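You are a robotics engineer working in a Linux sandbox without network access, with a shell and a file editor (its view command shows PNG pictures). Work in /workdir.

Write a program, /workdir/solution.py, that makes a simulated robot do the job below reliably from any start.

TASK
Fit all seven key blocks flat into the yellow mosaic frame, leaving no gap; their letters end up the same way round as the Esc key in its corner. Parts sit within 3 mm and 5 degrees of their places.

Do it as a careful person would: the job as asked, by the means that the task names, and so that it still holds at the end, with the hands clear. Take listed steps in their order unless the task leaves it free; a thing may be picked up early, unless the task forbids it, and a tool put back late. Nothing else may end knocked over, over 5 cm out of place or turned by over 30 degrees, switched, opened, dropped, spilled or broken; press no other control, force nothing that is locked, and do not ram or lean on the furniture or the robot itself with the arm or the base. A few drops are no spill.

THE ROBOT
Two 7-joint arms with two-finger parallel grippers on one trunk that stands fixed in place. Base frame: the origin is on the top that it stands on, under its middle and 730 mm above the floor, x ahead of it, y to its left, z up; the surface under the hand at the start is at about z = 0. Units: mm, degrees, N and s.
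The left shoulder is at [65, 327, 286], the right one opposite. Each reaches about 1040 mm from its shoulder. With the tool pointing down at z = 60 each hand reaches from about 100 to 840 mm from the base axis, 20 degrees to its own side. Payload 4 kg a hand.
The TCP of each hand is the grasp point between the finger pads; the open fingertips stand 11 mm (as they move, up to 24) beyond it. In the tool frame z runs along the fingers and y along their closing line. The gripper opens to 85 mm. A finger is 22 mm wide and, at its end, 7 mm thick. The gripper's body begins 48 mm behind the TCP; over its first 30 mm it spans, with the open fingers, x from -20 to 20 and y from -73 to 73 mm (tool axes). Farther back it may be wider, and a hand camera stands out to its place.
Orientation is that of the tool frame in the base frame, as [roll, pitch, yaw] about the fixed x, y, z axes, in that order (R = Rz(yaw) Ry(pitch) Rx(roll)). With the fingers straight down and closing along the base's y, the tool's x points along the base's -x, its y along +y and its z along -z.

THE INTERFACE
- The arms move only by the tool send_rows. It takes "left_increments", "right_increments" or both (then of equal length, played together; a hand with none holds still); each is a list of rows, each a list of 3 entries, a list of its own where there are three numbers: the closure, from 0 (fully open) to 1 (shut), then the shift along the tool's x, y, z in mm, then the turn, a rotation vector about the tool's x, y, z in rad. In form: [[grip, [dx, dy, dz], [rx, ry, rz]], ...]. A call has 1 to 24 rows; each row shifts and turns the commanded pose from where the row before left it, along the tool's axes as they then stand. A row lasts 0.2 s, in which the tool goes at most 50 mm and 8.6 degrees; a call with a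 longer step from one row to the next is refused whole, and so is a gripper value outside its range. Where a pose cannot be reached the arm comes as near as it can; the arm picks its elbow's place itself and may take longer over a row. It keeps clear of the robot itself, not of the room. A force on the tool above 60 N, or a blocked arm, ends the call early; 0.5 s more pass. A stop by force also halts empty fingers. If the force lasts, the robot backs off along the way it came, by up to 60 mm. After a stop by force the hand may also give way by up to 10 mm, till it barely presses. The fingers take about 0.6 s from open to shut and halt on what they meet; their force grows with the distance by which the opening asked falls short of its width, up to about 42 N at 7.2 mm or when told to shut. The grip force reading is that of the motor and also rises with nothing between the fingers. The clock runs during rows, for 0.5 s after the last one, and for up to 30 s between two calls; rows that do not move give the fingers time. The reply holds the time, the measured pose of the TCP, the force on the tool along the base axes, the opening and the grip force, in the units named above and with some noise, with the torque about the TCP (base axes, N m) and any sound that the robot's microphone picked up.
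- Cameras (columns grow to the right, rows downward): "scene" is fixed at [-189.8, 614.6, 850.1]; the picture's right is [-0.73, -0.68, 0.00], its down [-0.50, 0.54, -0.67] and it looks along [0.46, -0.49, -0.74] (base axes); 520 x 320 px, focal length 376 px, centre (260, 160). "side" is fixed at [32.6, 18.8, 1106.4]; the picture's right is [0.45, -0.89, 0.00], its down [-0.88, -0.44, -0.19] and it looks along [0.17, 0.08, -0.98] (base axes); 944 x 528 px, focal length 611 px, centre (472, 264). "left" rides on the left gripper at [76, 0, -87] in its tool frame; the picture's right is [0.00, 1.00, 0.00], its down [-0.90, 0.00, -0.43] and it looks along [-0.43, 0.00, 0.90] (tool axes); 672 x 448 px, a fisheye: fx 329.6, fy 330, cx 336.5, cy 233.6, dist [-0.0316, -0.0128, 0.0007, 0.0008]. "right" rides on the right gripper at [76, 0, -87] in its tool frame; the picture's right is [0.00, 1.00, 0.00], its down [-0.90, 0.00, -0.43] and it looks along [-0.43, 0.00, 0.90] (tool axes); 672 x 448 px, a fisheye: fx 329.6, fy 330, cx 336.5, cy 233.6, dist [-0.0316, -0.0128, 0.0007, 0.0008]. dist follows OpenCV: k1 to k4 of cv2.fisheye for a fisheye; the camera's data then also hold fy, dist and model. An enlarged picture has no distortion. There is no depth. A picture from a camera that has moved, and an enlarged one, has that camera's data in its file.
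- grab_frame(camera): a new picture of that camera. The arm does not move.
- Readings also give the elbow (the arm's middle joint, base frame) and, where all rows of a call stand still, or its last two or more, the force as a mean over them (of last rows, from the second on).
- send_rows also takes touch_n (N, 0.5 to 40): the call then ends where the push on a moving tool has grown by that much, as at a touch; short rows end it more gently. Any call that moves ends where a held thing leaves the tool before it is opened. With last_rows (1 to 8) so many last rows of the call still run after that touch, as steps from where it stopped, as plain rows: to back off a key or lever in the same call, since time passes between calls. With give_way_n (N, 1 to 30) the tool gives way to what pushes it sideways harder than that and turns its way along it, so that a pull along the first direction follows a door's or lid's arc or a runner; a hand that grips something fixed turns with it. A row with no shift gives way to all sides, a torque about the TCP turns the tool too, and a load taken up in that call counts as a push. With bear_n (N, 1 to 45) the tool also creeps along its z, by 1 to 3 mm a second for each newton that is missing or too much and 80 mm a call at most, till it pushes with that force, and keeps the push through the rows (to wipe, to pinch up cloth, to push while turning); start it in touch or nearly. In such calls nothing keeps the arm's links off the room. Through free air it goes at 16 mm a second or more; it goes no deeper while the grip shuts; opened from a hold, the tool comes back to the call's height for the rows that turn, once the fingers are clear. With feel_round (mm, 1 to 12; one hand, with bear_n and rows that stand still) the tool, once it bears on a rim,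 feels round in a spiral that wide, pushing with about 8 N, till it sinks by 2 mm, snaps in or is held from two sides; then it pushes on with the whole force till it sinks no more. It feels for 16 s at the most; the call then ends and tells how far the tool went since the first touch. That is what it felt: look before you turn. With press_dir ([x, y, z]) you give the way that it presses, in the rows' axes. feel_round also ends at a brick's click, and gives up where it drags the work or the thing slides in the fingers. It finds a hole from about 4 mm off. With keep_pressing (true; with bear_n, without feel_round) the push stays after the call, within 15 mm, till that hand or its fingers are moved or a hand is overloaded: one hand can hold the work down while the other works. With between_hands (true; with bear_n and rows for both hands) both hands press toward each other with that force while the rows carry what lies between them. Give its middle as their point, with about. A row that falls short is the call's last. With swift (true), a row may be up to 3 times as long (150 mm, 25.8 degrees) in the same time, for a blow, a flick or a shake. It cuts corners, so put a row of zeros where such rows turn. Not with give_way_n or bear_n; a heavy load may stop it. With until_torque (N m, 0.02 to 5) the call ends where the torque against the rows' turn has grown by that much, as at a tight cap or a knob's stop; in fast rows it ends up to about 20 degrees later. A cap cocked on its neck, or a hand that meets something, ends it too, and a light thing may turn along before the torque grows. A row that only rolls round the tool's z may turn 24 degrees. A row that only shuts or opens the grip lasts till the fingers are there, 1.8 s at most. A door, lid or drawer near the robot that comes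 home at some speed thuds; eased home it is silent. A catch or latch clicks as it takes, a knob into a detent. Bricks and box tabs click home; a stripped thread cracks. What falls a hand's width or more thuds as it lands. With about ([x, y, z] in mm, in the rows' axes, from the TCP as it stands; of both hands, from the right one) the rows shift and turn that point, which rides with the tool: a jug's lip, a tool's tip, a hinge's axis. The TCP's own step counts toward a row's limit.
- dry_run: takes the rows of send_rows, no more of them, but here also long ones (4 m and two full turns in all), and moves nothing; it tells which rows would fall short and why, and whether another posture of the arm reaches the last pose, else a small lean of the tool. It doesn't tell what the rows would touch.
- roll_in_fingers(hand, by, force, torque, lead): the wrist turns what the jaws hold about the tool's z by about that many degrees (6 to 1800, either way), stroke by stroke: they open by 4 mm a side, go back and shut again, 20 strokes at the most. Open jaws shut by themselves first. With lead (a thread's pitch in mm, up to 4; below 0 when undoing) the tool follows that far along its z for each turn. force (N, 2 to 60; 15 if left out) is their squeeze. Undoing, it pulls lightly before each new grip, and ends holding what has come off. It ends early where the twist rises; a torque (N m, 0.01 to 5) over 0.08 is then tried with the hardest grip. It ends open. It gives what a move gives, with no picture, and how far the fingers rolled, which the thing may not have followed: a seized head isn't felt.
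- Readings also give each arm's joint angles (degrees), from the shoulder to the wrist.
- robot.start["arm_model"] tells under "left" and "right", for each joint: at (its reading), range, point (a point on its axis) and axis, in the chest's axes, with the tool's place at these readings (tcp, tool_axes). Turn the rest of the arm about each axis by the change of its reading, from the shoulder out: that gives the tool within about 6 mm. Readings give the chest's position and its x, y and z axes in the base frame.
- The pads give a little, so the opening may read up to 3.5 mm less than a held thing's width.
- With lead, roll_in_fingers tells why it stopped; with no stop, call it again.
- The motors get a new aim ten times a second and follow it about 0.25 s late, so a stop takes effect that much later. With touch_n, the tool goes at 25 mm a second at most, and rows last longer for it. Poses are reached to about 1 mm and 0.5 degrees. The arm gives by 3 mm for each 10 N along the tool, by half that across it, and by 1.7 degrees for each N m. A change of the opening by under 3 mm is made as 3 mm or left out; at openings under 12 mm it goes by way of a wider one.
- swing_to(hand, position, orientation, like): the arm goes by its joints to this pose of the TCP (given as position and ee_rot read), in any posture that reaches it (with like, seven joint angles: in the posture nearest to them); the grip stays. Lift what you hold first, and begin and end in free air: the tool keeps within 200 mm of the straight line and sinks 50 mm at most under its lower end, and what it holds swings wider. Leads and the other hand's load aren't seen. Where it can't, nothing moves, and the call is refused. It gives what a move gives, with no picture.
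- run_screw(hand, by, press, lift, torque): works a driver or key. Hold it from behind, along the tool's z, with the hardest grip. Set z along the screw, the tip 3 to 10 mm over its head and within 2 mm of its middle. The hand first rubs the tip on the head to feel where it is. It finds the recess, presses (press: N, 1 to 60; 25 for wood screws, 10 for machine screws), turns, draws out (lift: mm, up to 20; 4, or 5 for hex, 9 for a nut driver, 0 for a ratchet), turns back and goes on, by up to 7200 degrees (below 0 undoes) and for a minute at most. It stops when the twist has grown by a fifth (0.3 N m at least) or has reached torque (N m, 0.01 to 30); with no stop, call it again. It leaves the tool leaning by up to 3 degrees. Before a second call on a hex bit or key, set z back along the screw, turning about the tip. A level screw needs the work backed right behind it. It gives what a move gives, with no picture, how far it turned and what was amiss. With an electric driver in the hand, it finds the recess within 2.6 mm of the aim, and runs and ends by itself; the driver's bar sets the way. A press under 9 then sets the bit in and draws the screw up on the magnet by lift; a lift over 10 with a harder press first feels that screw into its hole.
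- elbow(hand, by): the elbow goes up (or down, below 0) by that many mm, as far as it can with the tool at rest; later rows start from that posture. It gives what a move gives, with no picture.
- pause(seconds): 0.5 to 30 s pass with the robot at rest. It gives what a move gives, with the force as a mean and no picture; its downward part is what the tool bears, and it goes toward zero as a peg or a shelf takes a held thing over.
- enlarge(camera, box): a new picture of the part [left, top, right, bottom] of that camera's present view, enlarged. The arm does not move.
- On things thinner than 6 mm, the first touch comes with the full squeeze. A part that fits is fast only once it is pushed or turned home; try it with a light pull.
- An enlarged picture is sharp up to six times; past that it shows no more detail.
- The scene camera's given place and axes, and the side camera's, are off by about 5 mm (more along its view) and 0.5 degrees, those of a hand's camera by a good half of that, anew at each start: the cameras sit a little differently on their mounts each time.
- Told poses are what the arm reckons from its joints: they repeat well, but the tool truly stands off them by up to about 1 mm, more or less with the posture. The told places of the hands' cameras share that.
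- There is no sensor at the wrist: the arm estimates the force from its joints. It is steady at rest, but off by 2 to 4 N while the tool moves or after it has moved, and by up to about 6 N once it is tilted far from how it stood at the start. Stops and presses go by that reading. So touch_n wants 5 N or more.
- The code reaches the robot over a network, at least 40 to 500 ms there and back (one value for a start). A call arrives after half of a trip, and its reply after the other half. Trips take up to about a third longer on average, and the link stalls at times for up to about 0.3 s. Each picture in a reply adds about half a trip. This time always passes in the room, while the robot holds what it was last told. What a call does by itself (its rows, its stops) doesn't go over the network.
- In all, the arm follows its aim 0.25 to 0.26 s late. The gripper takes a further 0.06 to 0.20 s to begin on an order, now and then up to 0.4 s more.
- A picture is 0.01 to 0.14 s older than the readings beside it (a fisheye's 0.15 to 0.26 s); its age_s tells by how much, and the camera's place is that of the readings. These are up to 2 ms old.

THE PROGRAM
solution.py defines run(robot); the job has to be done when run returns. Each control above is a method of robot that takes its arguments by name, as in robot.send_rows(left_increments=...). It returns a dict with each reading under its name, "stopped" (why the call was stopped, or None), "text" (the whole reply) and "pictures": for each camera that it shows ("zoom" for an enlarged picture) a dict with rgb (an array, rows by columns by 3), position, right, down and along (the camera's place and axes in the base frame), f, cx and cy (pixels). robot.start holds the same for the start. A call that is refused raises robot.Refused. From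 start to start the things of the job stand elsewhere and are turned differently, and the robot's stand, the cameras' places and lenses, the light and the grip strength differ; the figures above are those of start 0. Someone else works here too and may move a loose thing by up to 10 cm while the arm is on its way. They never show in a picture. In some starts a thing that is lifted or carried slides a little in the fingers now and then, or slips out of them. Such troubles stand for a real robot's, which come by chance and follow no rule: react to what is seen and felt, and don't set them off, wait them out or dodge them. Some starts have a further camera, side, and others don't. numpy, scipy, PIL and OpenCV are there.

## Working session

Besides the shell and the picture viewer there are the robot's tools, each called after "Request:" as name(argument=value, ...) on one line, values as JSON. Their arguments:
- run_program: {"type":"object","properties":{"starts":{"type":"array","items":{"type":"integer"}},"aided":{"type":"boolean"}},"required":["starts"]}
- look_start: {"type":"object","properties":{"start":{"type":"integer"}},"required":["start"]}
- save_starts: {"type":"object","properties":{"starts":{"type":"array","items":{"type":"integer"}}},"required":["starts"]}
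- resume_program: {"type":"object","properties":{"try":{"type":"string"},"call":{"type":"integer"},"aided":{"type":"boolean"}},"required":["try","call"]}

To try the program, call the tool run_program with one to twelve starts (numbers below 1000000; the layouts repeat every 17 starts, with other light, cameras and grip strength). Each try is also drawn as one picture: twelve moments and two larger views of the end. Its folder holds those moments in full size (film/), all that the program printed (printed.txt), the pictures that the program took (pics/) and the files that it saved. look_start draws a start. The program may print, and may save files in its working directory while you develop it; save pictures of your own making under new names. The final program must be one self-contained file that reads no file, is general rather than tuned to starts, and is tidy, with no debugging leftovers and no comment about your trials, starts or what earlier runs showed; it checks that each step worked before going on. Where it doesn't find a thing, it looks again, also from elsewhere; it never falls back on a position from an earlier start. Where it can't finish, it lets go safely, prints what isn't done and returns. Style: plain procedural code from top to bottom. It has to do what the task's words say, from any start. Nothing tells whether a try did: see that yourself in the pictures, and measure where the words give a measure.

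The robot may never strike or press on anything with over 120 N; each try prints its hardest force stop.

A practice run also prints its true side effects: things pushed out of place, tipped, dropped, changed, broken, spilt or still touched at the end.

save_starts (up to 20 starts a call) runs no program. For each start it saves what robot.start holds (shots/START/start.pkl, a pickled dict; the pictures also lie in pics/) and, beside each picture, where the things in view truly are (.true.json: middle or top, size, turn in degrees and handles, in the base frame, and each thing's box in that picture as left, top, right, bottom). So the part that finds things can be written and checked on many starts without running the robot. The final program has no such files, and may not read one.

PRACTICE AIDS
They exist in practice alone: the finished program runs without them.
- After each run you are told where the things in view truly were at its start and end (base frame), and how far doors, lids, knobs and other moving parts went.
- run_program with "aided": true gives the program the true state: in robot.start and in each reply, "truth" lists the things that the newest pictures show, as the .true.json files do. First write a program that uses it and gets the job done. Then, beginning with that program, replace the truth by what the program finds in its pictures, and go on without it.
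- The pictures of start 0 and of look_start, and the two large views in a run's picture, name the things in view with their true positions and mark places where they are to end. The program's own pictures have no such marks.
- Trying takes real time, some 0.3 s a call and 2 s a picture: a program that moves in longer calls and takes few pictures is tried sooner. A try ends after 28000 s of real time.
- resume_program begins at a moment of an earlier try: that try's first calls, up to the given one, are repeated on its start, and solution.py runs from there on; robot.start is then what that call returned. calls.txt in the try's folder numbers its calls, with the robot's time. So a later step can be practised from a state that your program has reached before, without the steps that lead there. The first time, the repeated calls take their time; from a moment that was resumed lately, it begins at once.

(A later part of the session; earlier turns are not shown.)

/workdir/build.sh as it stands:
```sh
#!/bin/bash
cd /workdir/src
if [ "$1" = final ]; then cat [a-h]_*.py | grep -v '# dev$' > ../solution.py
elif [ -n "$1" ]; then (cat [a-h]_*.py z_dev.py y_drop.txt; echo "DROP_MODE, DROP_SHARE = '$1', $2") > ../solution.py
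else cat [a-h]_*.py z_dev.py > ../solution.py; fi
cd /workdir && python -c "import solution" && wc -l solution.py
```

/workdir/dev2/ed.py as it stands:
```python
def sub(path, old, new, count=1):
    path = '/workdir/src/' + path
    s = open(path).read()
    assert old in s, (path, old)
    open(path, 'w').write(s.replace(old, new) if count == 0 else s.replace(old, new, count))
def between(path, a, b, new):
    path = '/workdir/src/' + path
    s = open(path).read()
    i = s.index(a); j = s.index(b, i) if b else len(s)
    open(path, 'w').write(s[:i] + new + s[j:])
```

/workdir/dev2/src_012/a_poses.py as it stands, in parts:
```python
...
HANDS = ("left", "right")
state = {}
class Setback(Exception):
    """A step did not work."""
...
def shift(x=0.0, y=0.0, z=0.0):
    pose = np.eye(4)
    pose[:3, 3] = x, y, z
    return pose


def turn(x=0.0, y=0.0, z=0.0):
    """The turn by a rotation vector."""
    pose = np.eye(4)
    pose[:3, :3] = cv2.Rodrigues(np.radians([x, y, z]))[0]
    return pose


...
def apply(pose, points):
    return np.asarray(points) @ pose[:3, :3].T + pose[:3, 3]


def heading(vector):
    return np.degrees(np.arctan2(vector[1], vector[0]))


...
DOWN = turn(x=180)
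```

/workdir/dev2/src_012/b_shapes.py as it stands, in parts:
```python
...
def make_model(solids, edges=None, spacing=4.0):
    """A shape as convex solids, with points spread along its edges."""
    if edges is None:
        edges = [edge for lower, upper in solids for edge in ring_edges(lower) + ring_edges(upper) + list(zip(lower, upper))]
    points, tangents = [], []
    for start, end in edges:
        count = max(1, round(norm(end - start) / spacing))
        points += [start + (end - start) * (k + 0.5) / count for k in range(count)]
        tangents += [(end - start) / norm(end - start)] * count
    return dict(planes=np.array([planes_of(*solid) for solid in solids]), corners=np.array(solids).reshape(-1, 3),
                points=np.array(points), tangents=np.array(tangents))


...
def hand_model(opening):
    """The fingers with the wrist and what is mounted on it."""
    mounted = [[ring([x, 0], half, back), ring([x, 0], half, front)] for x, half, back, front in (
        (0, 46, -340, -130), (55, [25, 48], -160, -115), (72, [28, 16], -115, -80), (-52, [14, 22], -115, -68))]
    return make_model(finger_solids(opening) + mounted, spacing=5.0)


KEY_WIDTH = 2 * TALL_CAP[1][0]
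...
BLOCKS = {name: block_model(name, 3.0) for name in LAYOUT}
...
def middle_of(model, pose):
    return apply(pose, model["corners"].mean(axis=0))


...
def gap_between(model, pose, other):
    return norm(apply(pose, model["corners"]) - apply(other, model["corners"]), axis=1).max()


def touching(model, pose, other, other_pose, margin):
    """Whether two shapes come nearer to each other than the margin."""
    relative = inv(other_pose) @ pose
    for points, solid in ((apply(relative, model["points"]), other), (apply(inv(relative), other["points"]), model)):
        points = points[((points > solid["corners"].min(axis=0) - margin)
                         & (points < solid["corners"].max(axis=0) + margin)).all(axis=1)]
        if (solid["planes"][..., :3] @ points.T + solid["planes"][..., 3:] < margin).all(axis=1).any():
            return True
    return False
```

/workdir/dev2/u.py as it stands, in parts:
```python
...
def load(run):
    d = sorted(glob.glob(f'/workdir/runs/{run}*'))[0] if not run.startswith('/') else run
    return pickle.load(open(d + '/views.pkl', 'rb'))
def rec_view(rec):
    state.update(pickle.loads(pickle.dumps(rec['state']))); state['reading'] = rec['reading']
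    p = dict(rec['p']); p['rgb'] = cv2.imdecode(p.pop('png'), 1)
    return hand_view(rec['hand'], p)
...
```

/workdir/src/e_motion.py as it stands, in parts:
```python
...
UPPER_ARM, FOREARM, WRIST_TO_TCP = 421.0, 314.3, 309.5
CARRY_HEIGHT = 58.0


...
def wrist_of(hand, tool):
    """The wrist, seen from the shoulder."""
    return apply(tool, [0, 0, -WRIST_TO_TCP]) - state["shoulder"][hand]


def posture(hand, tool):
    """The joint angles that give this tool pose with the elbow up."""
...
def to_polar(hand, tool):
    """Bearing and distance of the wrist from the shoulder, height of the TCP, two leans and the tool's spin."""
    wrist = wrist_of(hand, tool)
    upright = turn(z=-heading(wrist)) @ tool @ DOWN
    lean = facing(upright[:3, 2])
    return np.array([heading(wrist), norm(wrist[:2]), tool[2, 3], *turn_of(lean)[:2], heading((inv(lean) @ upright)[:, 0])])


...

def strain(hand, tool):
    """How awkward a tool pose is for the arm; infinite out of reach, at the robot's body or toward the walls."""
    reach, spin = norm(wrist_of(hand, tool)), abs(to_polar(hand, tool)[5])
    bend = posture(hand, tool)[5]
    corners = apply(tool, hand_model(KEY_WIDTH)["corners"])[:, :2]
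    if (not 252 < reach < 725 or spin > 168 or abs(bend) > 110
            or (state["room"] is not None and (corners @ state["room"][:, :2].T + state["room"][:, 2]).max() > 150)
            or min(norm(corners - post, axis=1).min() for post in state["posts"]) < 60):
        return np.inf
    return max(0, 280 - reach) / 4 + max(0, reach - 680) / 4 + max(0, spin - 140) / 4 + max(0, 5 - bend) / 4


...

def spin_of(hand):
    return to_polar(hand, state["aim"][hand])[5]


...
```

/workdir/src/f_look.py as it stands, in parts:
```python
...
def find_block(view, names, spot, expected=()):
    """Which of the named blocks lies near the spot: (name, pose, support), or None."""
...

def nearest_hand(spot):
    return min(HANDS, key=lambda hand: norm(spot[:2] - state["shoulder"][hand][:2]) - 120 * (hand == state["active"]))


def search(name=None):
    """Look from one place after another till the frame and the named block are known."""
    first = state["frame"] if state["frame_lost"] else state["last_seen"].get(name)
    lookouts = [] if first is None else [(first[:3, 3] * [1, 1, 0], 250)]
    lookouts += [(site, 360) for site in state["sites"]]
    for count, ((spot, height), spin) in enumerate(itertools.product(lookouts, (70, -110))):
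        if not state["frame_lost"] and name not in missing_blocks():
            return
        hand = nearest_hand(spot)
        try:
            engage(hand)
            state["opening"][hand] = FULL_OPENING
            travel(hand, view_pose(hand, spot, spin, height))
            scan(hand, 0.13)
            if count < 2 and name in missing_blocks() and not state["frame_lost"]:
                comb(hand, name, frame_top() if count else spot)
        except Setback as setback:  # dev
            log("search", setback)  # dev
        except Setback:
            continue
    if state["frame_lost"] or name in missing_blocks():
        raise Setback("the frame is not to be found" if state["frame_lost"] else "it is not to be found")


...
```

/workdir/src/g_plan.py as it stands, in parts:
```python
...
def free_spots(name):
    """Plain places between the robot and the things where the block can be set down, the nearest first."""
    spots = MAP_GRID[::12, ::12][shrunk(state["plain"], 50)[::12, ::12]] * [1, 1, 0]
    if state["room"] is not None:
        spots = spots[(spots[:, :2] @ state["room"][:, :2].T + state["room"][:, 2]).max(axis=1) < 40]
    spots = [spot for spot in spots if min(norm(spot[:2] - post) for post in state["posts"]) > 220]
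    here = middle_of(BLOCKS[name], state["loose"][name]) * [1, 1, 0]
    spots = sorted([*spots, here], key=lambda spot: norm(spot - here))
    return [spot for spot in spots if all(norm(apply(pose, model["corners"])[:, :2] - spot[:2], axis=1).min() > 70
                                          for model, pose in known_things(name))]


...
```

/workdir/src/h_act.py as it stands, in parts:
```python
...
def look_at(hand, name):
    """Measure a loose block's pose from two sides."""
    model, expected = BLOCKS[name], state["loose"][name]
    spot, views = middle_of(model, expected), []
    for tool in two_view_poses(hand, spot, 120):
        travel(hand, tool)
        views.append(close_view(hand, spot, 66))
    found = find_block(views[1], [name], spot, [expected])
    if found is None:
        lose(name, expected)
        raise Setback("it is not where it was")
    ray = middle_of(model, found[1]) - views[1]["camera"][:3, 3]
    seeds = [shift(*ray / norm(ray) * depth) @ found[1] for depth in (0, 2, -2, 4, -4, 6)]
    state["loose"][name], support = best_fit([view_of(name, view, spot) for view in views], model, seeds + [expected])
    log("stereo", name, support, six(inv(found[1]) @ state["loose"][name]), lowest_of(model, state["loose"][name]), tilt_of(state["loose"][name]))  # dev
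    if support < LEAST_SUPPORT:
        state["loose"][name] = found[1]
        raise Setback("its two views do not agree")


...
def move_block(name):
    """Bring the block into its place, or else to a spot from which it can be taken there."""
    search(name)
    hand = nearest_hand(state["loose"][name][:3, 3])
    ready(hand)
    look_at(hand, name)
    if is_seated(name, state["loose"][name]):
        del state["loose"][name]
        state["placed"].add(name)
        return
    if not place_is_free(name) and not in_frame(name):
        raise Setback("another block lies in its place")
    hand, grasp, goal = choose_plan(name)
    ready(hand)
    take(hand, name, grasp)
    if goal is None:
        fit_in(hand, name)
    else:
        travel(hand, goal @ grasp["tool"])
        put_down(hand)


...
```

View /workdir/dev2/r1.png

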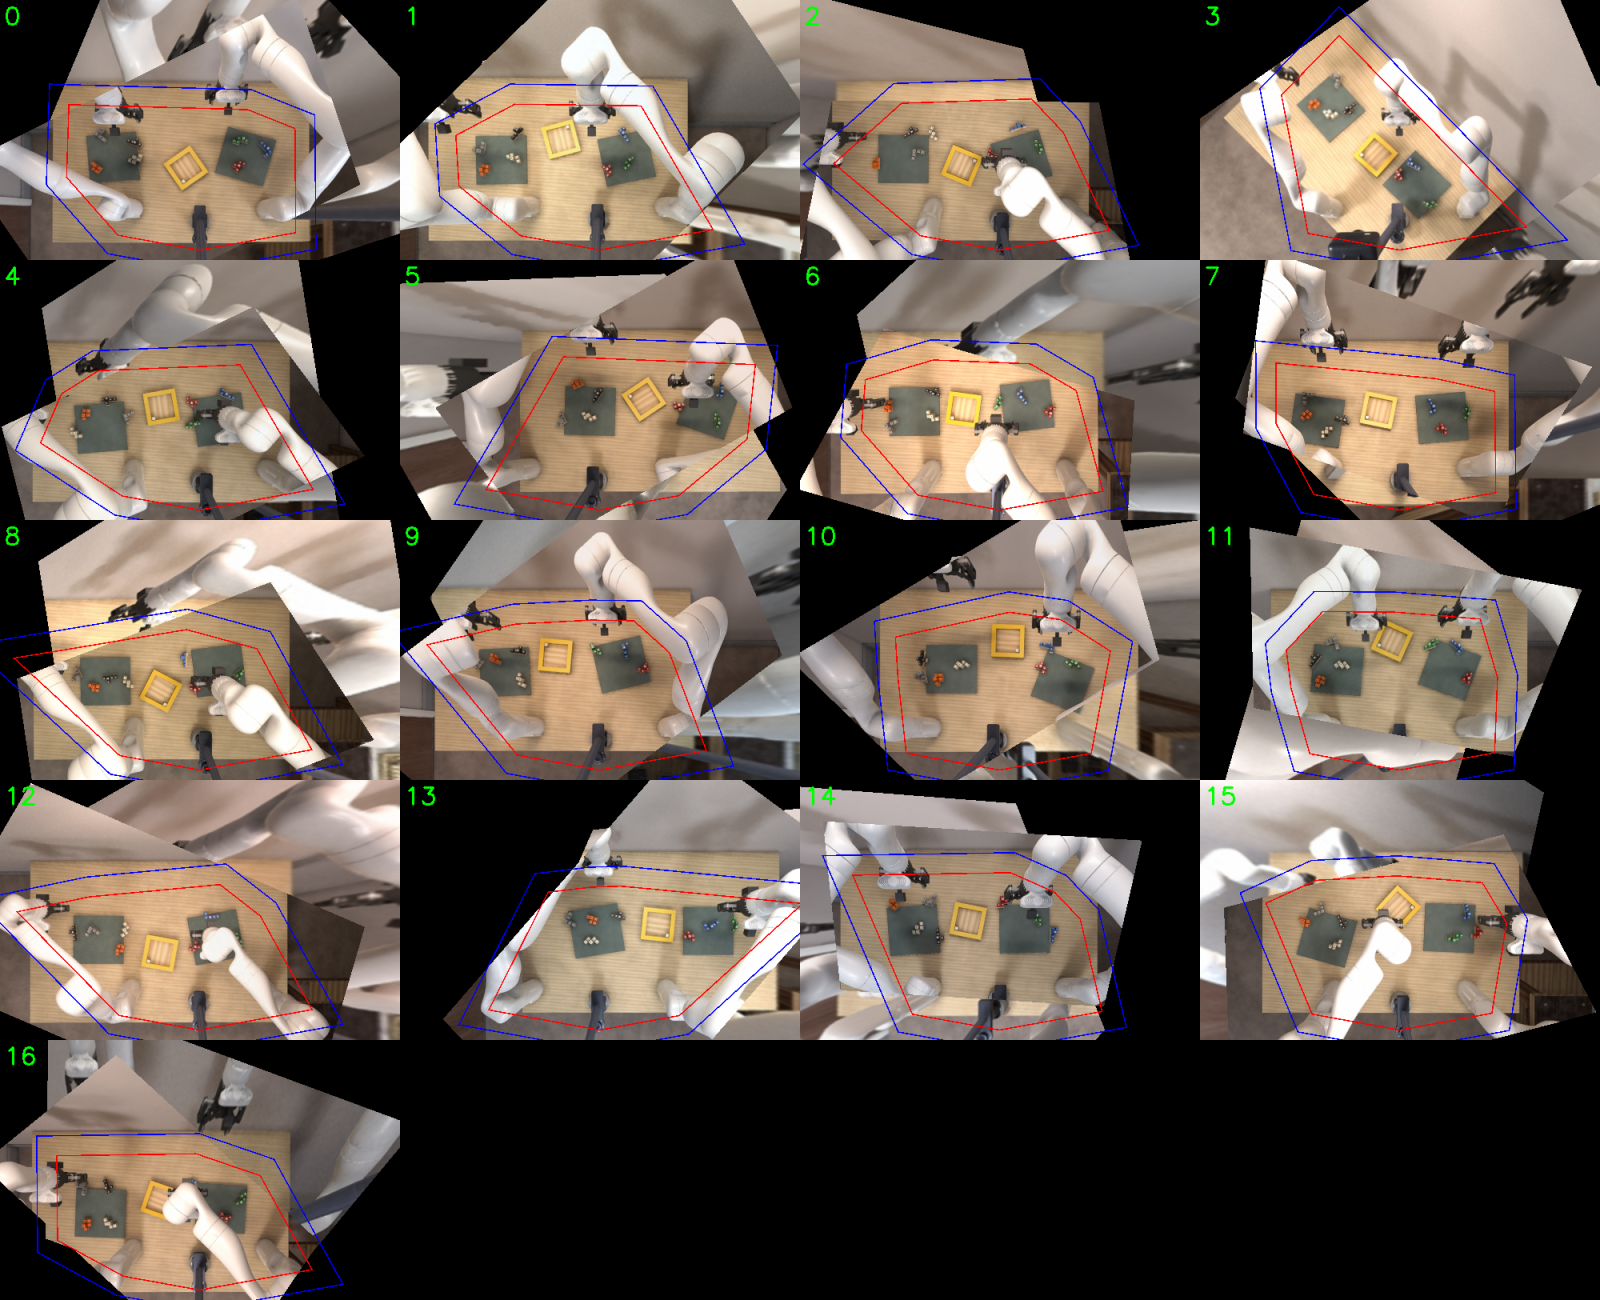

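```bash
cd /workdir; python - <<'E'
import sys; sys.path.insert(0,'dev2')
from ed import *
between('e_motion.py','def strain(','def spin_of','''def beyond_room(points):
    """How far points lie outside the ground between the robot and the things, where there can be no wall."""
    if state["room"] is None:
        return np.zeros(len(points))
    return (points[:, :2] @ state["room"][:, :2].T + state["room"][:, 2]).max(axis=1)


def off_posts(points):
    """How far points lie from the robot's own feet."""
    return norm(points[:, None, :2] - state["posts"], axis=2).min(axis=1)


def strain(hand, tool):
    """How awkward a tool pose is for the arm; infinite out of reach, at the robot's body or toward the walls."""
    reach, spin = norm(wrist_of(hand, tool)), abs(to_polar(hand, tool)[5])
    bend, corners = posture(hand, tool)[5], apply(tool, hand_model(KEY_WIDTH)["corners"])
    outside = beyond_room(corners).max()
    if not 252 < reach < 725 or spin > 168 or abs(bend) > 110 or outside > 210 or off_posts(corners).min() < 60:
        return np.inf
    return np.maximum(0, [280 - reach, reach - 680, spin - 140, 5 - bend, 3 * (outside - 150)]).sum() / 4


def best_view(hand, target, spin, height, baseline):
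    """The cost and tool pose for the camera to see the target past the fingers, also from that far to either side."""
    bearing = heading(target - state["shoulder"][hand])
    options = []
    for lean, veer, tried in itertools.product((0, 8, -8, 16, -16, 26, -26), (0, 60, -60), (spin, 0, 90, -90, 135, -135)):
        tool = shift(*target) @ turn(z=bearing + veer) @ turn(y=lean) @ turn(z=tried - veer) @ DOWN @ shift(-15, 0, -height)
        cost = max(strain(hand, tool @ shift(y=side)) for side in {baseline, -baseline})
        options.append((cost + abs(lean) + abs(tried - spin) / 10 + abs(veer) / 20, tool))
    return min(options, key=lambda option: option[0])


def view_pose(hand, target, spin, height, baseline=0):
    cost, tool = best_view(hand, target, spin, height, baseline)
    if cost == np.inf:
        raise Setback("the place is out of reach")
    return tool


def two_view_poses(hand, target, height):
    """Tool poses to the left and right of the target, the nearer one first."""
    tool = view_pose(hand, target, spin_of(hand), height, BASELINE * height)
    return sorted((tool @ shift(y=side * BASELINE * height) for side in (1, -1)),
                  key=lambda pose: norm((pose - state["aim"][hand])[:3, 3]))


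''')
sub('e_motion.py','CARRY_HEIGHT = 58.0\n','CARRY_HEIGHT, CLOSE_HEIGHT, BASELINE = 58.0, 120.0, 0.55\n')
sub('h_act.py','two_view_poses(hand, spot, 120)','two_view_poses(hand, spot, CLOSE_HEIGHT)')
between('f_look.py','def nearest_hand','def search','''def nearest_hand(spot):
    """The hand that is best placed to look at the spot."""
    return min(HANDS, key=lambda hand: norm(spot[:2] - state["shoulder"][hand][:2]) - 120 * (hand == state["active"])
               + min(500, 3 * best_view(hand, spot, 0, CLOSE_HEIGHT, BASELINE * CLOSE_HEIGHT)[0]))


''')
between('g_plan.py','    if state["room"] is not None:\n        spots','    here = middle_of','''    spots = spots[(beyond_room(spots) < 40) & (off_posts(spots) > 220)]
''')
sub('h_act.py','hand = nearest_hand(state["loose"][name][:3, 3])','hand = nearest_hand(middle_of(BLOCKS[name], state["loose"][name]))')
E
./build.sh; cd dev2; timeout 570 python t_moved.py | awk 'NF>1'; python - <<'E'
from u import *
R=load('013_start8')
truth=R[54]['state']['loose']['grey']
v=rec_view(R[47]); m=BLOCKS['grey']
for spot in ([361.43,-93.63,30],[401.43,-173.63,30],[361,-53,30]):
    f=find_block(v,['grey'],np.array(spot)); print(f and (f[2],gap_between(m,f[1],truth)))
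E
```

```text
1482 solution.py
0 880
(np.float64(0.9415058279033046), np.float64(1.7516988594877558))
(np.float64(0.5817203914095077), np.float64(148.5912508949499))
(np.float64(0.9452531395811177), np.float64(1.5580949747462185))
```

```bash
cd /workdir; ./build.sh frame 0.4
```

```text
1511 solution.py
```

Request:
run_program(starts=[0,4,9,13])

```text
start 0: the program ran to its end; ended at 546 s after 314 calls; force stops 0; side effects: none; picture: runs/015_start0/film.png
truly, at the start (base frame, mm): mosaic frame middle [260.0, 69.0, 14.0], turned 35.0 degrees; blue key block middle [353.0, -317.0, 26.0], turned -138.0 degrees; red key block middle [268.0, -189.0, 26.0], turned 160.0 degrees; cream key block middle [308.0, 319.0, 26.0], turned -111.0 degrees; green key block middle [394.0, -199.0, 26.0], turned -16.0 degrees; black key block middle [392.0, 321.0, 26.0], turned 161.0 degrees; orange key block middle [261.0, 516.0, 26.0], turned -126.0 degrees; grey key block middle [427.0, 478.0, 26.0], turned -129.0 degrees; right block board middle [320.0, -228.0, 5.0], turned -106.0 degrees; left block board middle [313.0, 433.0, 5.0], turned -85.0 degrees
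truly, at the end (base frame, mm): mosaic frame middle [260.0, 69.0, 14.0], turned 35.0 degrees; blue key block middle [254.0, 112.0, 28.0], turned 35.0 degrees; red key block middle [235.0, 87.0, 28.0], turned 35.0 degrees; cream key block middle [262.0, 81.0, 28.0], turned 35.0 degrees; green key block middle [229.0, 46.0, 28.0], turned 34.0 degrees; black key block middle [303.0, 75.0, 28.0], turned 36.0 degrees; orange key block middle [289.0, 42.0, 28.0], turned 35.0 degrees; grey key block middle [253.0, 28.0, 28.0], turned 35.0 degrees
move_block red: test drop
move_block orange: test drop
Done: all seven blocks lie flat in the frame.

start 4: the program ran to its end; ended at 711 s after 367 calls; force stops 0; side effects: none; picture: runs/015_start4/film.png
truly, at the start (base frame, mm): mosaic frame middle [368.0, 196.0, 14.0], turned 10.0 degrees; blue key block middle [435.0, -128.0, 25.0], turned 68.0 degrees; red key block middle [391.0, 46.0, 26.0], turned -85.0 degrees; cream key block middle [242.0, 614.0, 26.0], turned -175.0 degrees; green key block middle [279.0, 40.0, 23.0], turned 1.0 degrees; black key block middle [397.0, 453.0, 22.0], turned 4.0 degrees; orange key block middle [329.0, 565.0, 26.0], turned -3.0 degrees; grey key block middle [316.0, 349.0, 21.0], turned -160.0 degrees; right block board middle [303.0, -95.0, 5.0], turned -82.0 degrees; left block board middle [261.0, 495.0, 5.0], turned -85.0 degrees
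truly, at the end (base frame, mm): mosaic frame middle [368.0, 196.0, 14.0], turned 10.0 degrees; blue key block middle [380.0, 237.0, 28.0], turned 10.0 degrees; red key block middle [353.0, 223.0, 28.0], turned 10.0 degrees; cream key block middle [375.0, 207.0, 28.0], turned 10.0 degrees; green key block middle [330.0, 189.0, 28.0], turned 9.0 degrees; black key block middle [408.0, 184.0, 28.0], turned 10.0 degrees; orange key block middle [383.0, 160.0, 28.0], turned 10.0 degrees; grey key block middle [344.0, 162.0, 28.0], turned 10.0 degrees
move_block blue: stopped in row 5 (right hand): the held thing left the tool; the commanded pose is now the measured one
move_block blue: it has been moved
move_block blue: it is not where it was
move_block red: test drop
move_block green: test drop
move_block grey: test drop
Done: all seven blocks lie flat in the frame.

start 9: the program ran to its end; ended at 820 s after 443 calls; force stops 0; side effects: none; picture: runs/015_start9/film.png
truly, at the start (base frame, mm): mosaic frame middle [411.0, 222.0, 14.0], turned -95.0 degrees; blue key block middle [436.0, -129.0, 26.0], turned 17.0 degrees; red key block middle [351.0, -218.0, 26.0], turned -24.0 degrees; cream key block middle [290.0, 389.0, 26.0], turned 155.0 degrees; green key block middle [441.0, 23.0, 26.0], turned 115.0 degrees; black key block middle [440.0, 405.0, 26.0], turned 171.0 degrees; orange key block middle [396.0, 519.0, 26.0], turned 69.0 degrees; grey key block middle [382.0, 620.0, 26.0], turned 50.0 degrees; right block board middle [370.0, -101.0, 5.0], turned -77.0 degrees; left block board middle [333.0, 479.0, 5.0], turned -87.0 degrees
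truly, at the end (base frame, mm): mosaic frame middle [410.0, 222.0, 14.0], turned -95.0 degrees; blue key block middle [447.0, 199.0, 28.0], turned -95.0 degrees; red key block middle [440.0, 230.0, 28.0], turned -95.0 degrees; cream key block middle [419.0, 213.0, 28.0], turned -95.0 degrees; green key block middle [414.0, 261.0, 28.0], turned -96.0 degrees; black key block middle [388.0, 185.0, 28.0], turned -95.0 degrees; orange key block middle [372.0, 216.0, 28.0], turned -95.0 degrees; grey key block middle [384.0, 254.0, 28.0], turned -95.0 degrees
move_block red: test drop
move_block green: test drop
move_block grey: test drop
move_block black: the fingers did not close on it
move_block black: it is not where it was
move_block black: test drop
move_block cream: test drop
move_block cream: it does not sit right in the fingers
move_block cream: it is not where it was
Done: all seven blocks lie flat in the frame.

start 13: the program ran to its end; ended at 563 s after 299 calls; force stops 0; side effects: none; picture: runs/015_start13/film.png
truly, at the start (base frame, mm): mosaic frame middle [378.0, -288.0, 14.0], turned 84.0 degrees; blue key block middle [383.0, -547.0, 26.0], turned 122.0 degrees; red key block middle [322.0, -437.0, 26.0], turned 98.0 degrees; cream key block middle [294.0, 40.0, 26.0], turned 46.0 degrees; green key block middle [379.0, -660.0, 26.0], turned -113.0 degrees; black key block middle [426.0, -91.0, 26.0], turned 169.0 degrees; orange key block middle [401.0, 39.0, 26.0], turned -107.0 degrees; grey key block middle [404.0, 137.0, 26.0], turned -116.0 degrees; right block board middle [348.0, -540.0, 5.0], turned -90.0 degrees; left block board middle [347.0, 17.0, 5.0], turned -80.0 degrees
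truly, at the end (base frame, mm): mosaic frame middle [378.0, -288.0, 14.0], turned 84.0 degrees; blue key block middle [341.0, -265.0, 28.0], turned 84.0 degrees; red key block middle [348.0, -295.0, 28.0], turned 84.0 degrees; cream key block middle [369.0, -278.0, 28.0], turned 84.0 degrees; green key block middle [373.0, -327.0, 28.0], turned 83.0 degrees; black key block middle [401.0, -253.0, 28.0], turned 84.0 degrees; orange key block middle [416.0, -284.0, 28.0], turned 84.0 degrees; grey key block middle [403.0, -320.0, 28.0], turned 84.0 degrees
move_block red: the fingers did not close on it
move_block red: it is not where it was
move_block green: test drop
move_block black: test drop
Done: all seven blocks lie flat in the frame.
```

```bash
cd /workdir/runs; for d in 015*; do echo == $d; grep -v "found None\|try\|PIC\|elbow\|raised" $d/log.txt | awk '/DROP/{n=0; p=1} p && ($2=="found"||$2=="plan"||$2=="DROP"||$2=="stereo") {print; if($2=="plan")p=0}' | cut -c1-130 | awk '$2!="stereo"' | sed 's/\[[^]]*\] (/(/' | head -24; done; grep -v "try\|PIC\|elbow\|raised" 015_start9/log.txt | grep -B12 -A14 "sit right" | sed 's/err \[[^]]*\]//; s/q \[[^]]*\]//' | cut -c1-150
```

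```text
== 015_start0
133.4 DROP red
171.1 found red 0.66 ([228.02  94.22  40.57] 6.42 0.18)
196.3 found red 0.73 ([228.68  94.65  40.44] 6.45 0.78)
196.3 plan red left True -29.27 0 15.80 [ -0.   -0.   44.8   0.  180.    0. ] [ -54.  288.   73.   -0.   -1. -120.] [-54. 302.  56
420.1 DROP orange
439.5 found orange 0.63 ([262.76  64.22  39.91] 28.93 38.42)
445.4 found orange 0.62 ([263.22  64.35  39.71] 29.10 38.19)
445.4 plan orange left True -20.34 10 15.80 [ -4.22   0.    46.51 179.32  -0.    15.69] [-36. 453.  71. -16.  24.  59.] [-61. 361.
== 015_start13
222.6 DROP green
248.7 found green 0.74 ([ 379.25 -324.69   29.41] 78.19 20.63)
253.3 found green 0.74 ([ 379.84 -324.57   28.3 ] 78.20 21.01)
253.3 plan green right True -22.94 0 15.80 [ -3.5  -0.   44.8   0.  180.    0. ] [  19.  375.   57.  -18.   11. -121.] [  2. 324. 
408.7 DROP black
429.8 found black 0.71 ([ 401.36 -247.99   30.36] 109.74 15.24)
434.6 found black 0.76 ([ 401.61 -248.16   28.98] 109.83 15.45)
434.6 plan black right True -27.76 0 15.80 [   0.     -0.     44.8   127.28 -127.28   -0.  ] [ -0. 296.  61.  14.  -7.  19.] [ 15.
== 015_start4
197.5 DROP red
241.3 found red 0.72 ([351.16 199.88  23.11] 22.12 0.24)
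268.8 found red 0.71 ([352.48 196.14  21.89] 22.26 0.76)
268.8 plan red left True -26.98 0 15.80 [ -0.   -0.   44.8   0.  180.    0. ] [ -24.  326.   56.    0.    0. -133.] [ -20.  312.  
329.0 DROP green
341.4 found green 0.65 ([261.08  68.79  17.17] -162.13 93.13)
352.9 found green 0.69 ([260.08  67.93  16.41] -157.71 92.73)
352.9 plan green left False 26.26 60 37.45 [-37.98  28.58  15.43 155.88  -0.    90.  ] [-24. 386.  47. -28.  21.  52.] [-24. 427. 
477.7 DROP grey
489.9 found grey 0.63 ([223.52  61.31  16.62] -31.17 150.11)
503.4 found grey 0.80 ([222.91  61.71  15.38] -30.88 151.01)
503.4 plan grey left False 99.23 120 56.50 [ 19.05  -8.55  -8.52 -46.72  46.72  80.93] [-22. 385.  36. -37.  23. -91.] [-72. 558. 
== 015_start9
136.9 DROP red
159.2 found red 0.74 ([381.62 236.51  30.85] -126.82 127.54)
193.6 found red 0.71 ([379.84 237.45  31.62] -126.66 127.31)
193.6 plan red left False 55.39 90 17.10 [   5.25  -38.65    8.95   15.7  -119.27 -119.27] [-41. 522.  61.  26.  41.  93.] [ -61. 
323.5 DROP green
337.7 found green 0.72 ([407.81 251.7   27.66] -73.09 23.18)
342.4 found green 0.77 ([407.63 252.78  28.94] -73.03 23.72)
342.4 plan green left True -16.89 20 15.80 [ -8.31  -0.    47.44   0.   160.     0.  ] [-18. 365.  61.   3.   2. 125.] [  6. 355. 
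401.5 DROP grey
419.0 found grey 0.57 ([431.7  239.5   24.14] -5.13 5.16)
419.0 found grey 0.65 ([412.29 292.49  42.29] 128.48 92.68)
429.9 found grey 0.76 ([412.33 293.23  42.79] 127.73 93.26)
429.9 plan grey left False 27.58 60 18.40 [ 53.88   0.    13.61 155.88   0.   -90.  ] [ 21. 261.  86. -31.  -9. -76.] [-79. 389.  
568.8 DROP black
581.1 found black 0.70 ([361.32 159.05  34.89] -80.33 2.18)
585.8 found black 0.69 ([361.64 160.04  36.  ] -80.13 0.67)
585.8 plan black left True -21.27 0 15.80 [ -0.     0.    44.8  127.28 127.28   0.  ] [-29. 351.  69.  -0.  -0.  39.] [-25. 370.  
696.2 DROP cream
712.3 found cream 0.64 ([407.81 254.85  25.04] 84.26 0.57)
718.4 found cream 0.59 ([407.28 255.85  24.87] 84.35 0.94)
718.4 plan cream left True -14.18 0 15.80 [   0.     -6.     44.8   127.28 -127.28   -0.  ] [-13. 358.  56.   1.  -0.   7.] [ -18.
718.4 stereo cream 0.56 [-1.04  0.05 -1.87  0.83 -0.36 -0.54] 11.46 0.61
718.4 plan cream left True -14.18 0 15.80 [   0.     -6.     44.8   127.28 -127.28   -0.  ] [-13. 358.  56.   1.  -0.   7.] [ -18.  372.   56.    0.  
718.4 dry run every row is in reach
724.3   > l 12  [412. 250. 132.]   F [-1.7, -1.7, -1.2] w 32.30 
724.3 last look cream 0.65 [-0.2  -0.24 -0.   -0.    0.   -0.23]
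725.9   > l 3  [411. 250.  88.]   F [-0.1, -1.4, 1.9] w 32.30 
728.7   > l 10 touch_n [410. 251.  56.]   F [0.8, -0.6, 1.3] w 32.30 
730.2   > l 2  [410. 251.  56.]   F [0.9, -0.4, 1.1] w 16.10 
731.4   > l 3  [409. 251. 103.]   F [0.1, 0.6, -2.2] w 16.10 
734.9   > l 14  [412. 233. 102.]   F [0.7, -0.3, -0.1] w 16.10 
739.6   > l 14  [413. 213. 103.]   F [0.4, -1.0, -0.6] w 16.10 
741.7 held cream 0.35 [ 0.51 -0.26 -0.01  0.02 -0.86 -0.65] 0.11
741.7 SETBACK move_block (cream) it does not sit right in the fingers
747.6   > l 24  [410. 248. 103.]   F [0.4, -1.6, -0.2] w 16.10 
748.9   > l 3  [410. 251. 103.]   F [0.9, -1.3, -1.2] w 16.10 
752.4   > l 17 touch_n [410. 251.  56.]   F [0.9, 0.1, 2.2] w 16.10 stopped in row 14 (left hand): the force on the tool changed by as much as was ask
753.8   > l 2  [410. 251.  56.]   F [1.0, 0.1, 1.4] w 31.90 
754.9   > l 2  [411. 251.  83.]   F [1.0, -0.2, -1.6] w 31.90 
757.3   > l 5  [387. 190. 142.]   F [1.0, -0.4, 0.2] w 85.10 
759.4   > l 6  [399. 322. 143.]   F [1.3, -2.5, -0.8] w 85.10 
759.4 found None 0.42 [407.69 254.95  22.76] None
759.4 SETBACK move_block (cream) it is not where it was
763.3   > l 2  [399. 322. 142.]   F [1.4, -2.5, -0.7] w 85.10 
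764.4   > l 2  [399. 322. 142.]   F [1.2, -2.2, -0.7] w 85.10 
767.7   > l 12  [396. 239. 250.]   F [0.9, 0.5, -2.3] w 85.10 
767.7 found cream 0.58 [527.06 261.84  20.  ] ([522.61 264.98  14.19] -87.19 0.97)
773.8   > l 6  [426. 284. 111.]   F [1.0, -0.2, -0.6] w 85.10 
```

```bash
cd /workdir; python - <<'E'
import sys; sys.path.insert(0,'dev2')
from ed import *
sub('b_shapes.py','''                points=np.array(points), tangents=np.array(tangents))''','''                points=np.array(points), tangents=np.array(tangents), probes=np.vstack([points, np.mean(solids, axis=(1, 2))]))''')
sub('b_shapes.py','''(apply(relative, model["points"]), other), (apply(inv(relative), other["points"]), model))''','''(apply(relative, model["probes"]), other), (apply(inv(relative), other["probes"]), model))''')
E
./build.sh tumble 0.5
```

```text
1511 solution.py
```

Request:
run_program(starts=[1,6,12,15])

```text
start 1: the program ran to its end; ended at 820 s after 452 calls; force stops 0; side effects: none; picture: runs/016_start1/film.png
truly, at the start (base frame, mm): mosaic frame middle [387.0, 179.0, 14.0], turned -165.0 degrees; blue key block middle [412.0, -136.0, 26.0], turned 35.0 degrees; red key block middle [240.0, -45.0, 26.0], turned 53.0 degrees; cream key block middle [291.0, 411.0, 26.0], turned 20.0 degrees; green key block middle [273.0, -152.0, 26.0], turned 37.0 degrees; black key block middle [423.0, 401.0, 23.0], turned -124.0 degrees; orange key block middle [235.0, 549.0, 26.0], turned -8.0 degrees; grey key block middle [350.0, 579.0, 26.0], turned -11.0 degrees; left block board middle [288.0, 475.0, 5.0], turned -89.0 degrees; right block board middle [299.0, -143.0, 5.0], turned -78.0 degrees
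truly, at the end (base frame, mm): mosaic frame middle [387.0, 179.0, 14.0], turned -165.0 degrees; blue key block middle [378.0, 137.0, 28.0], turned -165.0 degrees; red key block middle [405.0, 154.0, 28.0], turned -165.0 degrees; cream key block middle [381.0, 168.0, 28.0], turned -165.0 degrees; green key block middle [425.0, 189.0, 28.0], turned -165.0 degrees; black key block middle [345.0, 188.0, 28.0], turned -165.0 degrees; orange key block middle [368.0, 214.0, 28.0], turned -165.0 degrees; grey key block middle [408.0, 214.0, 28.0], turned -165.0 degrees
move_block blue: test drop
move_block blue: stopped in row 6 (left hand): the held thing left the tool; the commanded pose is now the measured one
move_block red: it is not where it was
move_block green: stopped in row 16 (right hand): the held thing left the tool; the commanded pose is now the measured one
move_block green: stopped in row 7 (right hand): the held thing left the tool; the commanded pose is now the measured one
move_block grey: test drop
move_block orange: stopped in row 6 (left hand): the held thing left the tool; the commanded pose is now the measured one
move_block orange: stopped in row 7 (left hand): the held thing left the tool; the commanded pose is now the measured one
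move_block cream: test drop
Done: all seven blocks lie flat in the frame.

start 6: the program ran to its end; ended at 546 s after 300 calls; force stops 0; side effects: none; picture: runs/016_start6/film.png
truly, at the start (base frame, mm): mosaic frame middle [362.0, 171.0, 14.0], turned -8.0 degrees; blue key block middle [423.0, -124.0, 26.0], turned 39.0 degrees; red key block middle [345.0, -253.0, 26.0], turned 175.0 degrees; cream key block middle [332.0, 322.0, 26.0], turned -172.0 degrees; green key block middle [392.0, 4.0, 22.0], turned -134.0 degrees; black key block middle [454.0, 318.0, 26.0], turned 159.0 degrees; orange key block middle [378.0, 542.0, 26.0], turned -179.0 degrees; grey key block middle [279.0, 515.0, 26.0], turned -159.0 degrees; left block board middle [348.0, 418.0, 5.0], turned -89.0 degrees; right block board middle [371.0, -143.0, 5.0], turned -84.0 degrees
truly, at the end (base frame, mm): mosaic frame middle [362.0, 171.0, 14.0], turned -8.0 degrees; blue key block middle [387.0, 206.0, 28.0], turned -8.0 degrees; red key block middle [356.0, 201.0, 28.0], turned -8.0 degrees; cream key block middle [372.0, 180.0, 28.0], turned -8.0 degrees; green key block middle [323.0, 177.0, 28.0], turned -9.0 degrees; black key block middle [398.0, 147.0, 28.0], turned -8.0 degrees; orange key block middle [366.0, 132.0, 28.0], turned -8.0 degrees; grey key block middle [329.0, 146.0, 28.0], turned -8.0 degrees
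move_block grey: test drop
move_block black: test drop
move_block orange: test drop
Done: all seven blocks lie flat in the frame.

start 12: the program ran to its end; ended at 492 s after 268 calls; force stops 0; side effects: none; picture: runs/016_start12/film.png
truly, at the start (base frame, mm): mosaic frame middle [239.0, 189.0, 14.0], turned -11.0 degrees; blue key block middle [428.0, -66.0, 26.0], turned 96.0 degrees; red key block middle [274.0, 15.0, 26.0], turned -13.0 degrees; cream key block middle [355.0, 365.0, 25.0], turned -55.0 degrees; green key block middle [307.0, -199.0, 26.0], turned 93.0 degrees; black key block middle [335.0, 620.0, 26.0], turned -83.0 degrees; orange key block middle [253.0, 386.0, 26.0], turned -12.0 degrees; grey key block middle [336.0, 522.0, 26.0], turned 144.0 degrees; right block board middle [315.0, -89.0, 5.0], turned -79.0 degrees; left block board middle [303.0, 496.0, 5.0], turned -90.0 degrees
truly, at the end (base frame, mm): mosaic frame middle [239.0, 190.0, 14.0], turned -11.0 degrees; blue key block middle [265.0, 224.0, 28.0], turned -10.0 degrees; red key block middle [234.0, 220.0, 28.0], turned -11.0 degrees; cream key block middle [249.0, 197.0, 28.0], turned -10.0 degrees; green key block middle [201.0, 197.0, 28.0], turned -11.0 degrees; black key block middle [272.0, 164.0, 28.0], turned -10.0 degrees; orange key block middle [240.0, 150.0, 28.0], turned -11.0 degrees; grey key block middle [205.0, 167.0, 28.0], turned -11.0 degrees
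move_block blue: stopped in row 7 (right hand): the held thing left the tool; the commanded pose is now the measured one
move_block red: test drop
Done: all seven blocks lie flat in the frame.

start 15: the program ran to its end; ended at 864 s after 420 calls; force stops 0; side effects: none; picture: runs/016_start15/film.png
truly, at the start (base frame, mm): mosaic frame middle [467.0, 10.0, 14.0], turned 138.0 degrees; blue key block middle [448.0, -319.0, 26.0], turned -171.0 degrees; red key block middle [347.0, -382.0, 23.0], turned 1.0 degrees; cream key block middle [289.0, 320.0, 26.0], turned -108.0 degrees; green key block middle [323.0, -267.0, 26.0], turned 177.0 degrees; black key block middle [401.0, 283.0, 26.0], turned 116.0 degrees; orange key block middle [396.0, 475.0, 26.0], turned -103.0 degrees; grey key block middle [463.0, 404.0, 24.0], turned 18.0 degrees; right block board middle [365.0, -247.0, 5.0], turned -92.0 degrees; left block board middle [315.0, 363.0, 5.0], turned -106.0 degrees
truly, at the end (base frame, mm): mosaic frame middle [467.0, 10.0, 14.0], turned 138.0 degrees; blue key block middle [427.0, -6.0, 28.0], turned 138.0 degrees; red key block middle [455.0, -18.0, 28.0], turned 137.0 degrees; cream key block middle [454.0, 10.0, 28.0], turned 138.0 degrees; green key block middle [495.0, -16.0, 28.0], turned 137.0 degrees; black key block middle [452.0, 50.0, 28.0], turned 138.0 degrees; orange key block middle [487.0, 45.0, 28.0], turned 138.0 degrees; grey key block middle [508.0, 12.0, 28.0], turned 138.0 degrees
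move_block blue: test drop
move_block red: test drop
move_block green: test drop
move_block orange: test drop
move_block cream: test drop
Done: all seven blocks lie flat in the frame.
```

```bash
cd /workdir/runs; grep -v "try\|PIC\|elbow\|raised\|dry" 016_start1/log.txt | grep -B5 "SETBACK.*left the tool" | grep -v SETBACK | sed 's/err \[[^]]*\]//; s/q \[[^]]*\]//' | cut -c1-110; for d in 016*; do echo == $d; grep " plan .*False\|DROP\|stereo" $d/log.txt | awk '$2=="stereo"{s=$NF; sup=$4} $2=="plan"{print $1,$3,$4,"cost",$6,"lean",$7,"w",$8,"from tilt",s,sup} $2=="DROP"{print}' | tr '\n' ';'; echo; done
```

```text
150.6   > l 3  [161. 166.  78.]   F [-1.3, -0.3, 0.5] w 31.50 
153.2   > l 10 touch_n [155. 176.  48.]   F [-2.3, -0.8, 2.1] w 31.50 
154.7   > l 2  [156. 176.  48.]   F [-0.9, -0.6, 1.4] w 16.00 
155.9   > l 3  [156. 175. 105.]   F [-0.9, -0.7, 0.4] w 16.00 
157.5   > l 16  [212. 155. 112.]   F [-2.4, -0.6, 0.7] w 0.00 stopped in row 6 (left hand): the held thing lef
--
297.1   > r 10 touch_n [ 286. -155.   52.]   F [0.4, -2.7, 1.3] w 31.50 
298.6   > r 2  [ 286. -155.   52.]   F [0.6, -0.9, 1.7] w 16.00 
299.8   > r 3  [ 286. -155.  103.]   F [-1.0, -2.5, -2.0] w 16.00 
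304.0   > r 16  [ 340. -145.  125.]   F [-1.2, -1.0, -1.9] w 16.00 
307.9   > r 16  [380. -29. 104.]   F [1.1, -2.5, 0.9] w 0.00 stopped in row 16 (right hand): the held thing le
--
381.2   > r 3  [ 360. -144.   85.]   F [-0.1, -1.9, -1.7] w 31.30 
383.8   > r 10 touch_n [ 360. -143.   52.]   F [0.8, -1.5, 2.5] w 31.30 
385.2   > r 2  [ 360. -143.   53.]   F [0.8, -1.4, 2.5] w 16.00 
386.5   > r 3  [ 359. -143.  102.]   F [0.0, -0.1, -1.2] w 16.00 
388.4   > r 14  [411.  -9. 102.]   F [-1.3, -1.5, -0.5] w 0.00 stopped in row 7 (right hand): the held thing l
--
640.9   > l 3  [235. 559.  86.]   F [-0.7, 0.9, 2.3] w 32.30 
643.5   > l 10 touch_n [235. 559.  54.]   F [-1.8, 0.1, 0.8] w 32.30 
644.9   > l 2  [235. 559.  54.]   F [-1.3, -0.2, 0.4] w 16.00 
646.1   > l 3  [235. 559. 103.]   F [-1.9, 1.3, -0.3] w 16.00 
647.6   > l 13  [290. 517. 102.]   F [-2.4, 0.2, 1.6] w 0.00 stopped in row 6 (left hand): the held thing left
--
673.5   > l 9 touch_n [267. 540.  54.]   F [-2.2, 0.3, 0.9] w 31.50 
674.9   > l 2  [267. 540.  53.]   F [-2.2, -0.2, 0.2] w 16.00 
676.2   > l 3  [267. 540. 103.]   F [-2.0, 0.8, 1.2] w 16.00 
679.0   > l 11  [364. 403. 102.]   F [-1.8, 0.2, 1.4] w 16.00 
682.0   > l 11  [382. 286. 103.]   F [-1.3, 0.9, 0.7] w 0.00 stopped in row 7 (left hand): the held thing left
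== 016_start1
89.6 DROP blue;331.9 green right cost 36.82 lean 75 w 37.45 from tilt 91.89 0.66;467.1 DROP grey;499.4 grey left cost 85.87 lean 105 w 56.50 from tilt 150.36 0.60;757.0 DROP cream;
== 016_start12
173.1 DROP red;
== 016_start15
124.1 DROP blue;231.7 DROP red;326.0 DROP green;612.0 DROP orange;652.9 orange right cost 117.98 lean 120 w 56.50 from tilt 141.10 0.76;779.2 DROP cream;
== 016_start6
259.1 DROP grey;340.4 DROP black;443.2 DROP orange;
```

```bash
cd /workdir; ./build.sh; cp solution.py dev2/sol_017.py
```

```text
1482 solution.py
```

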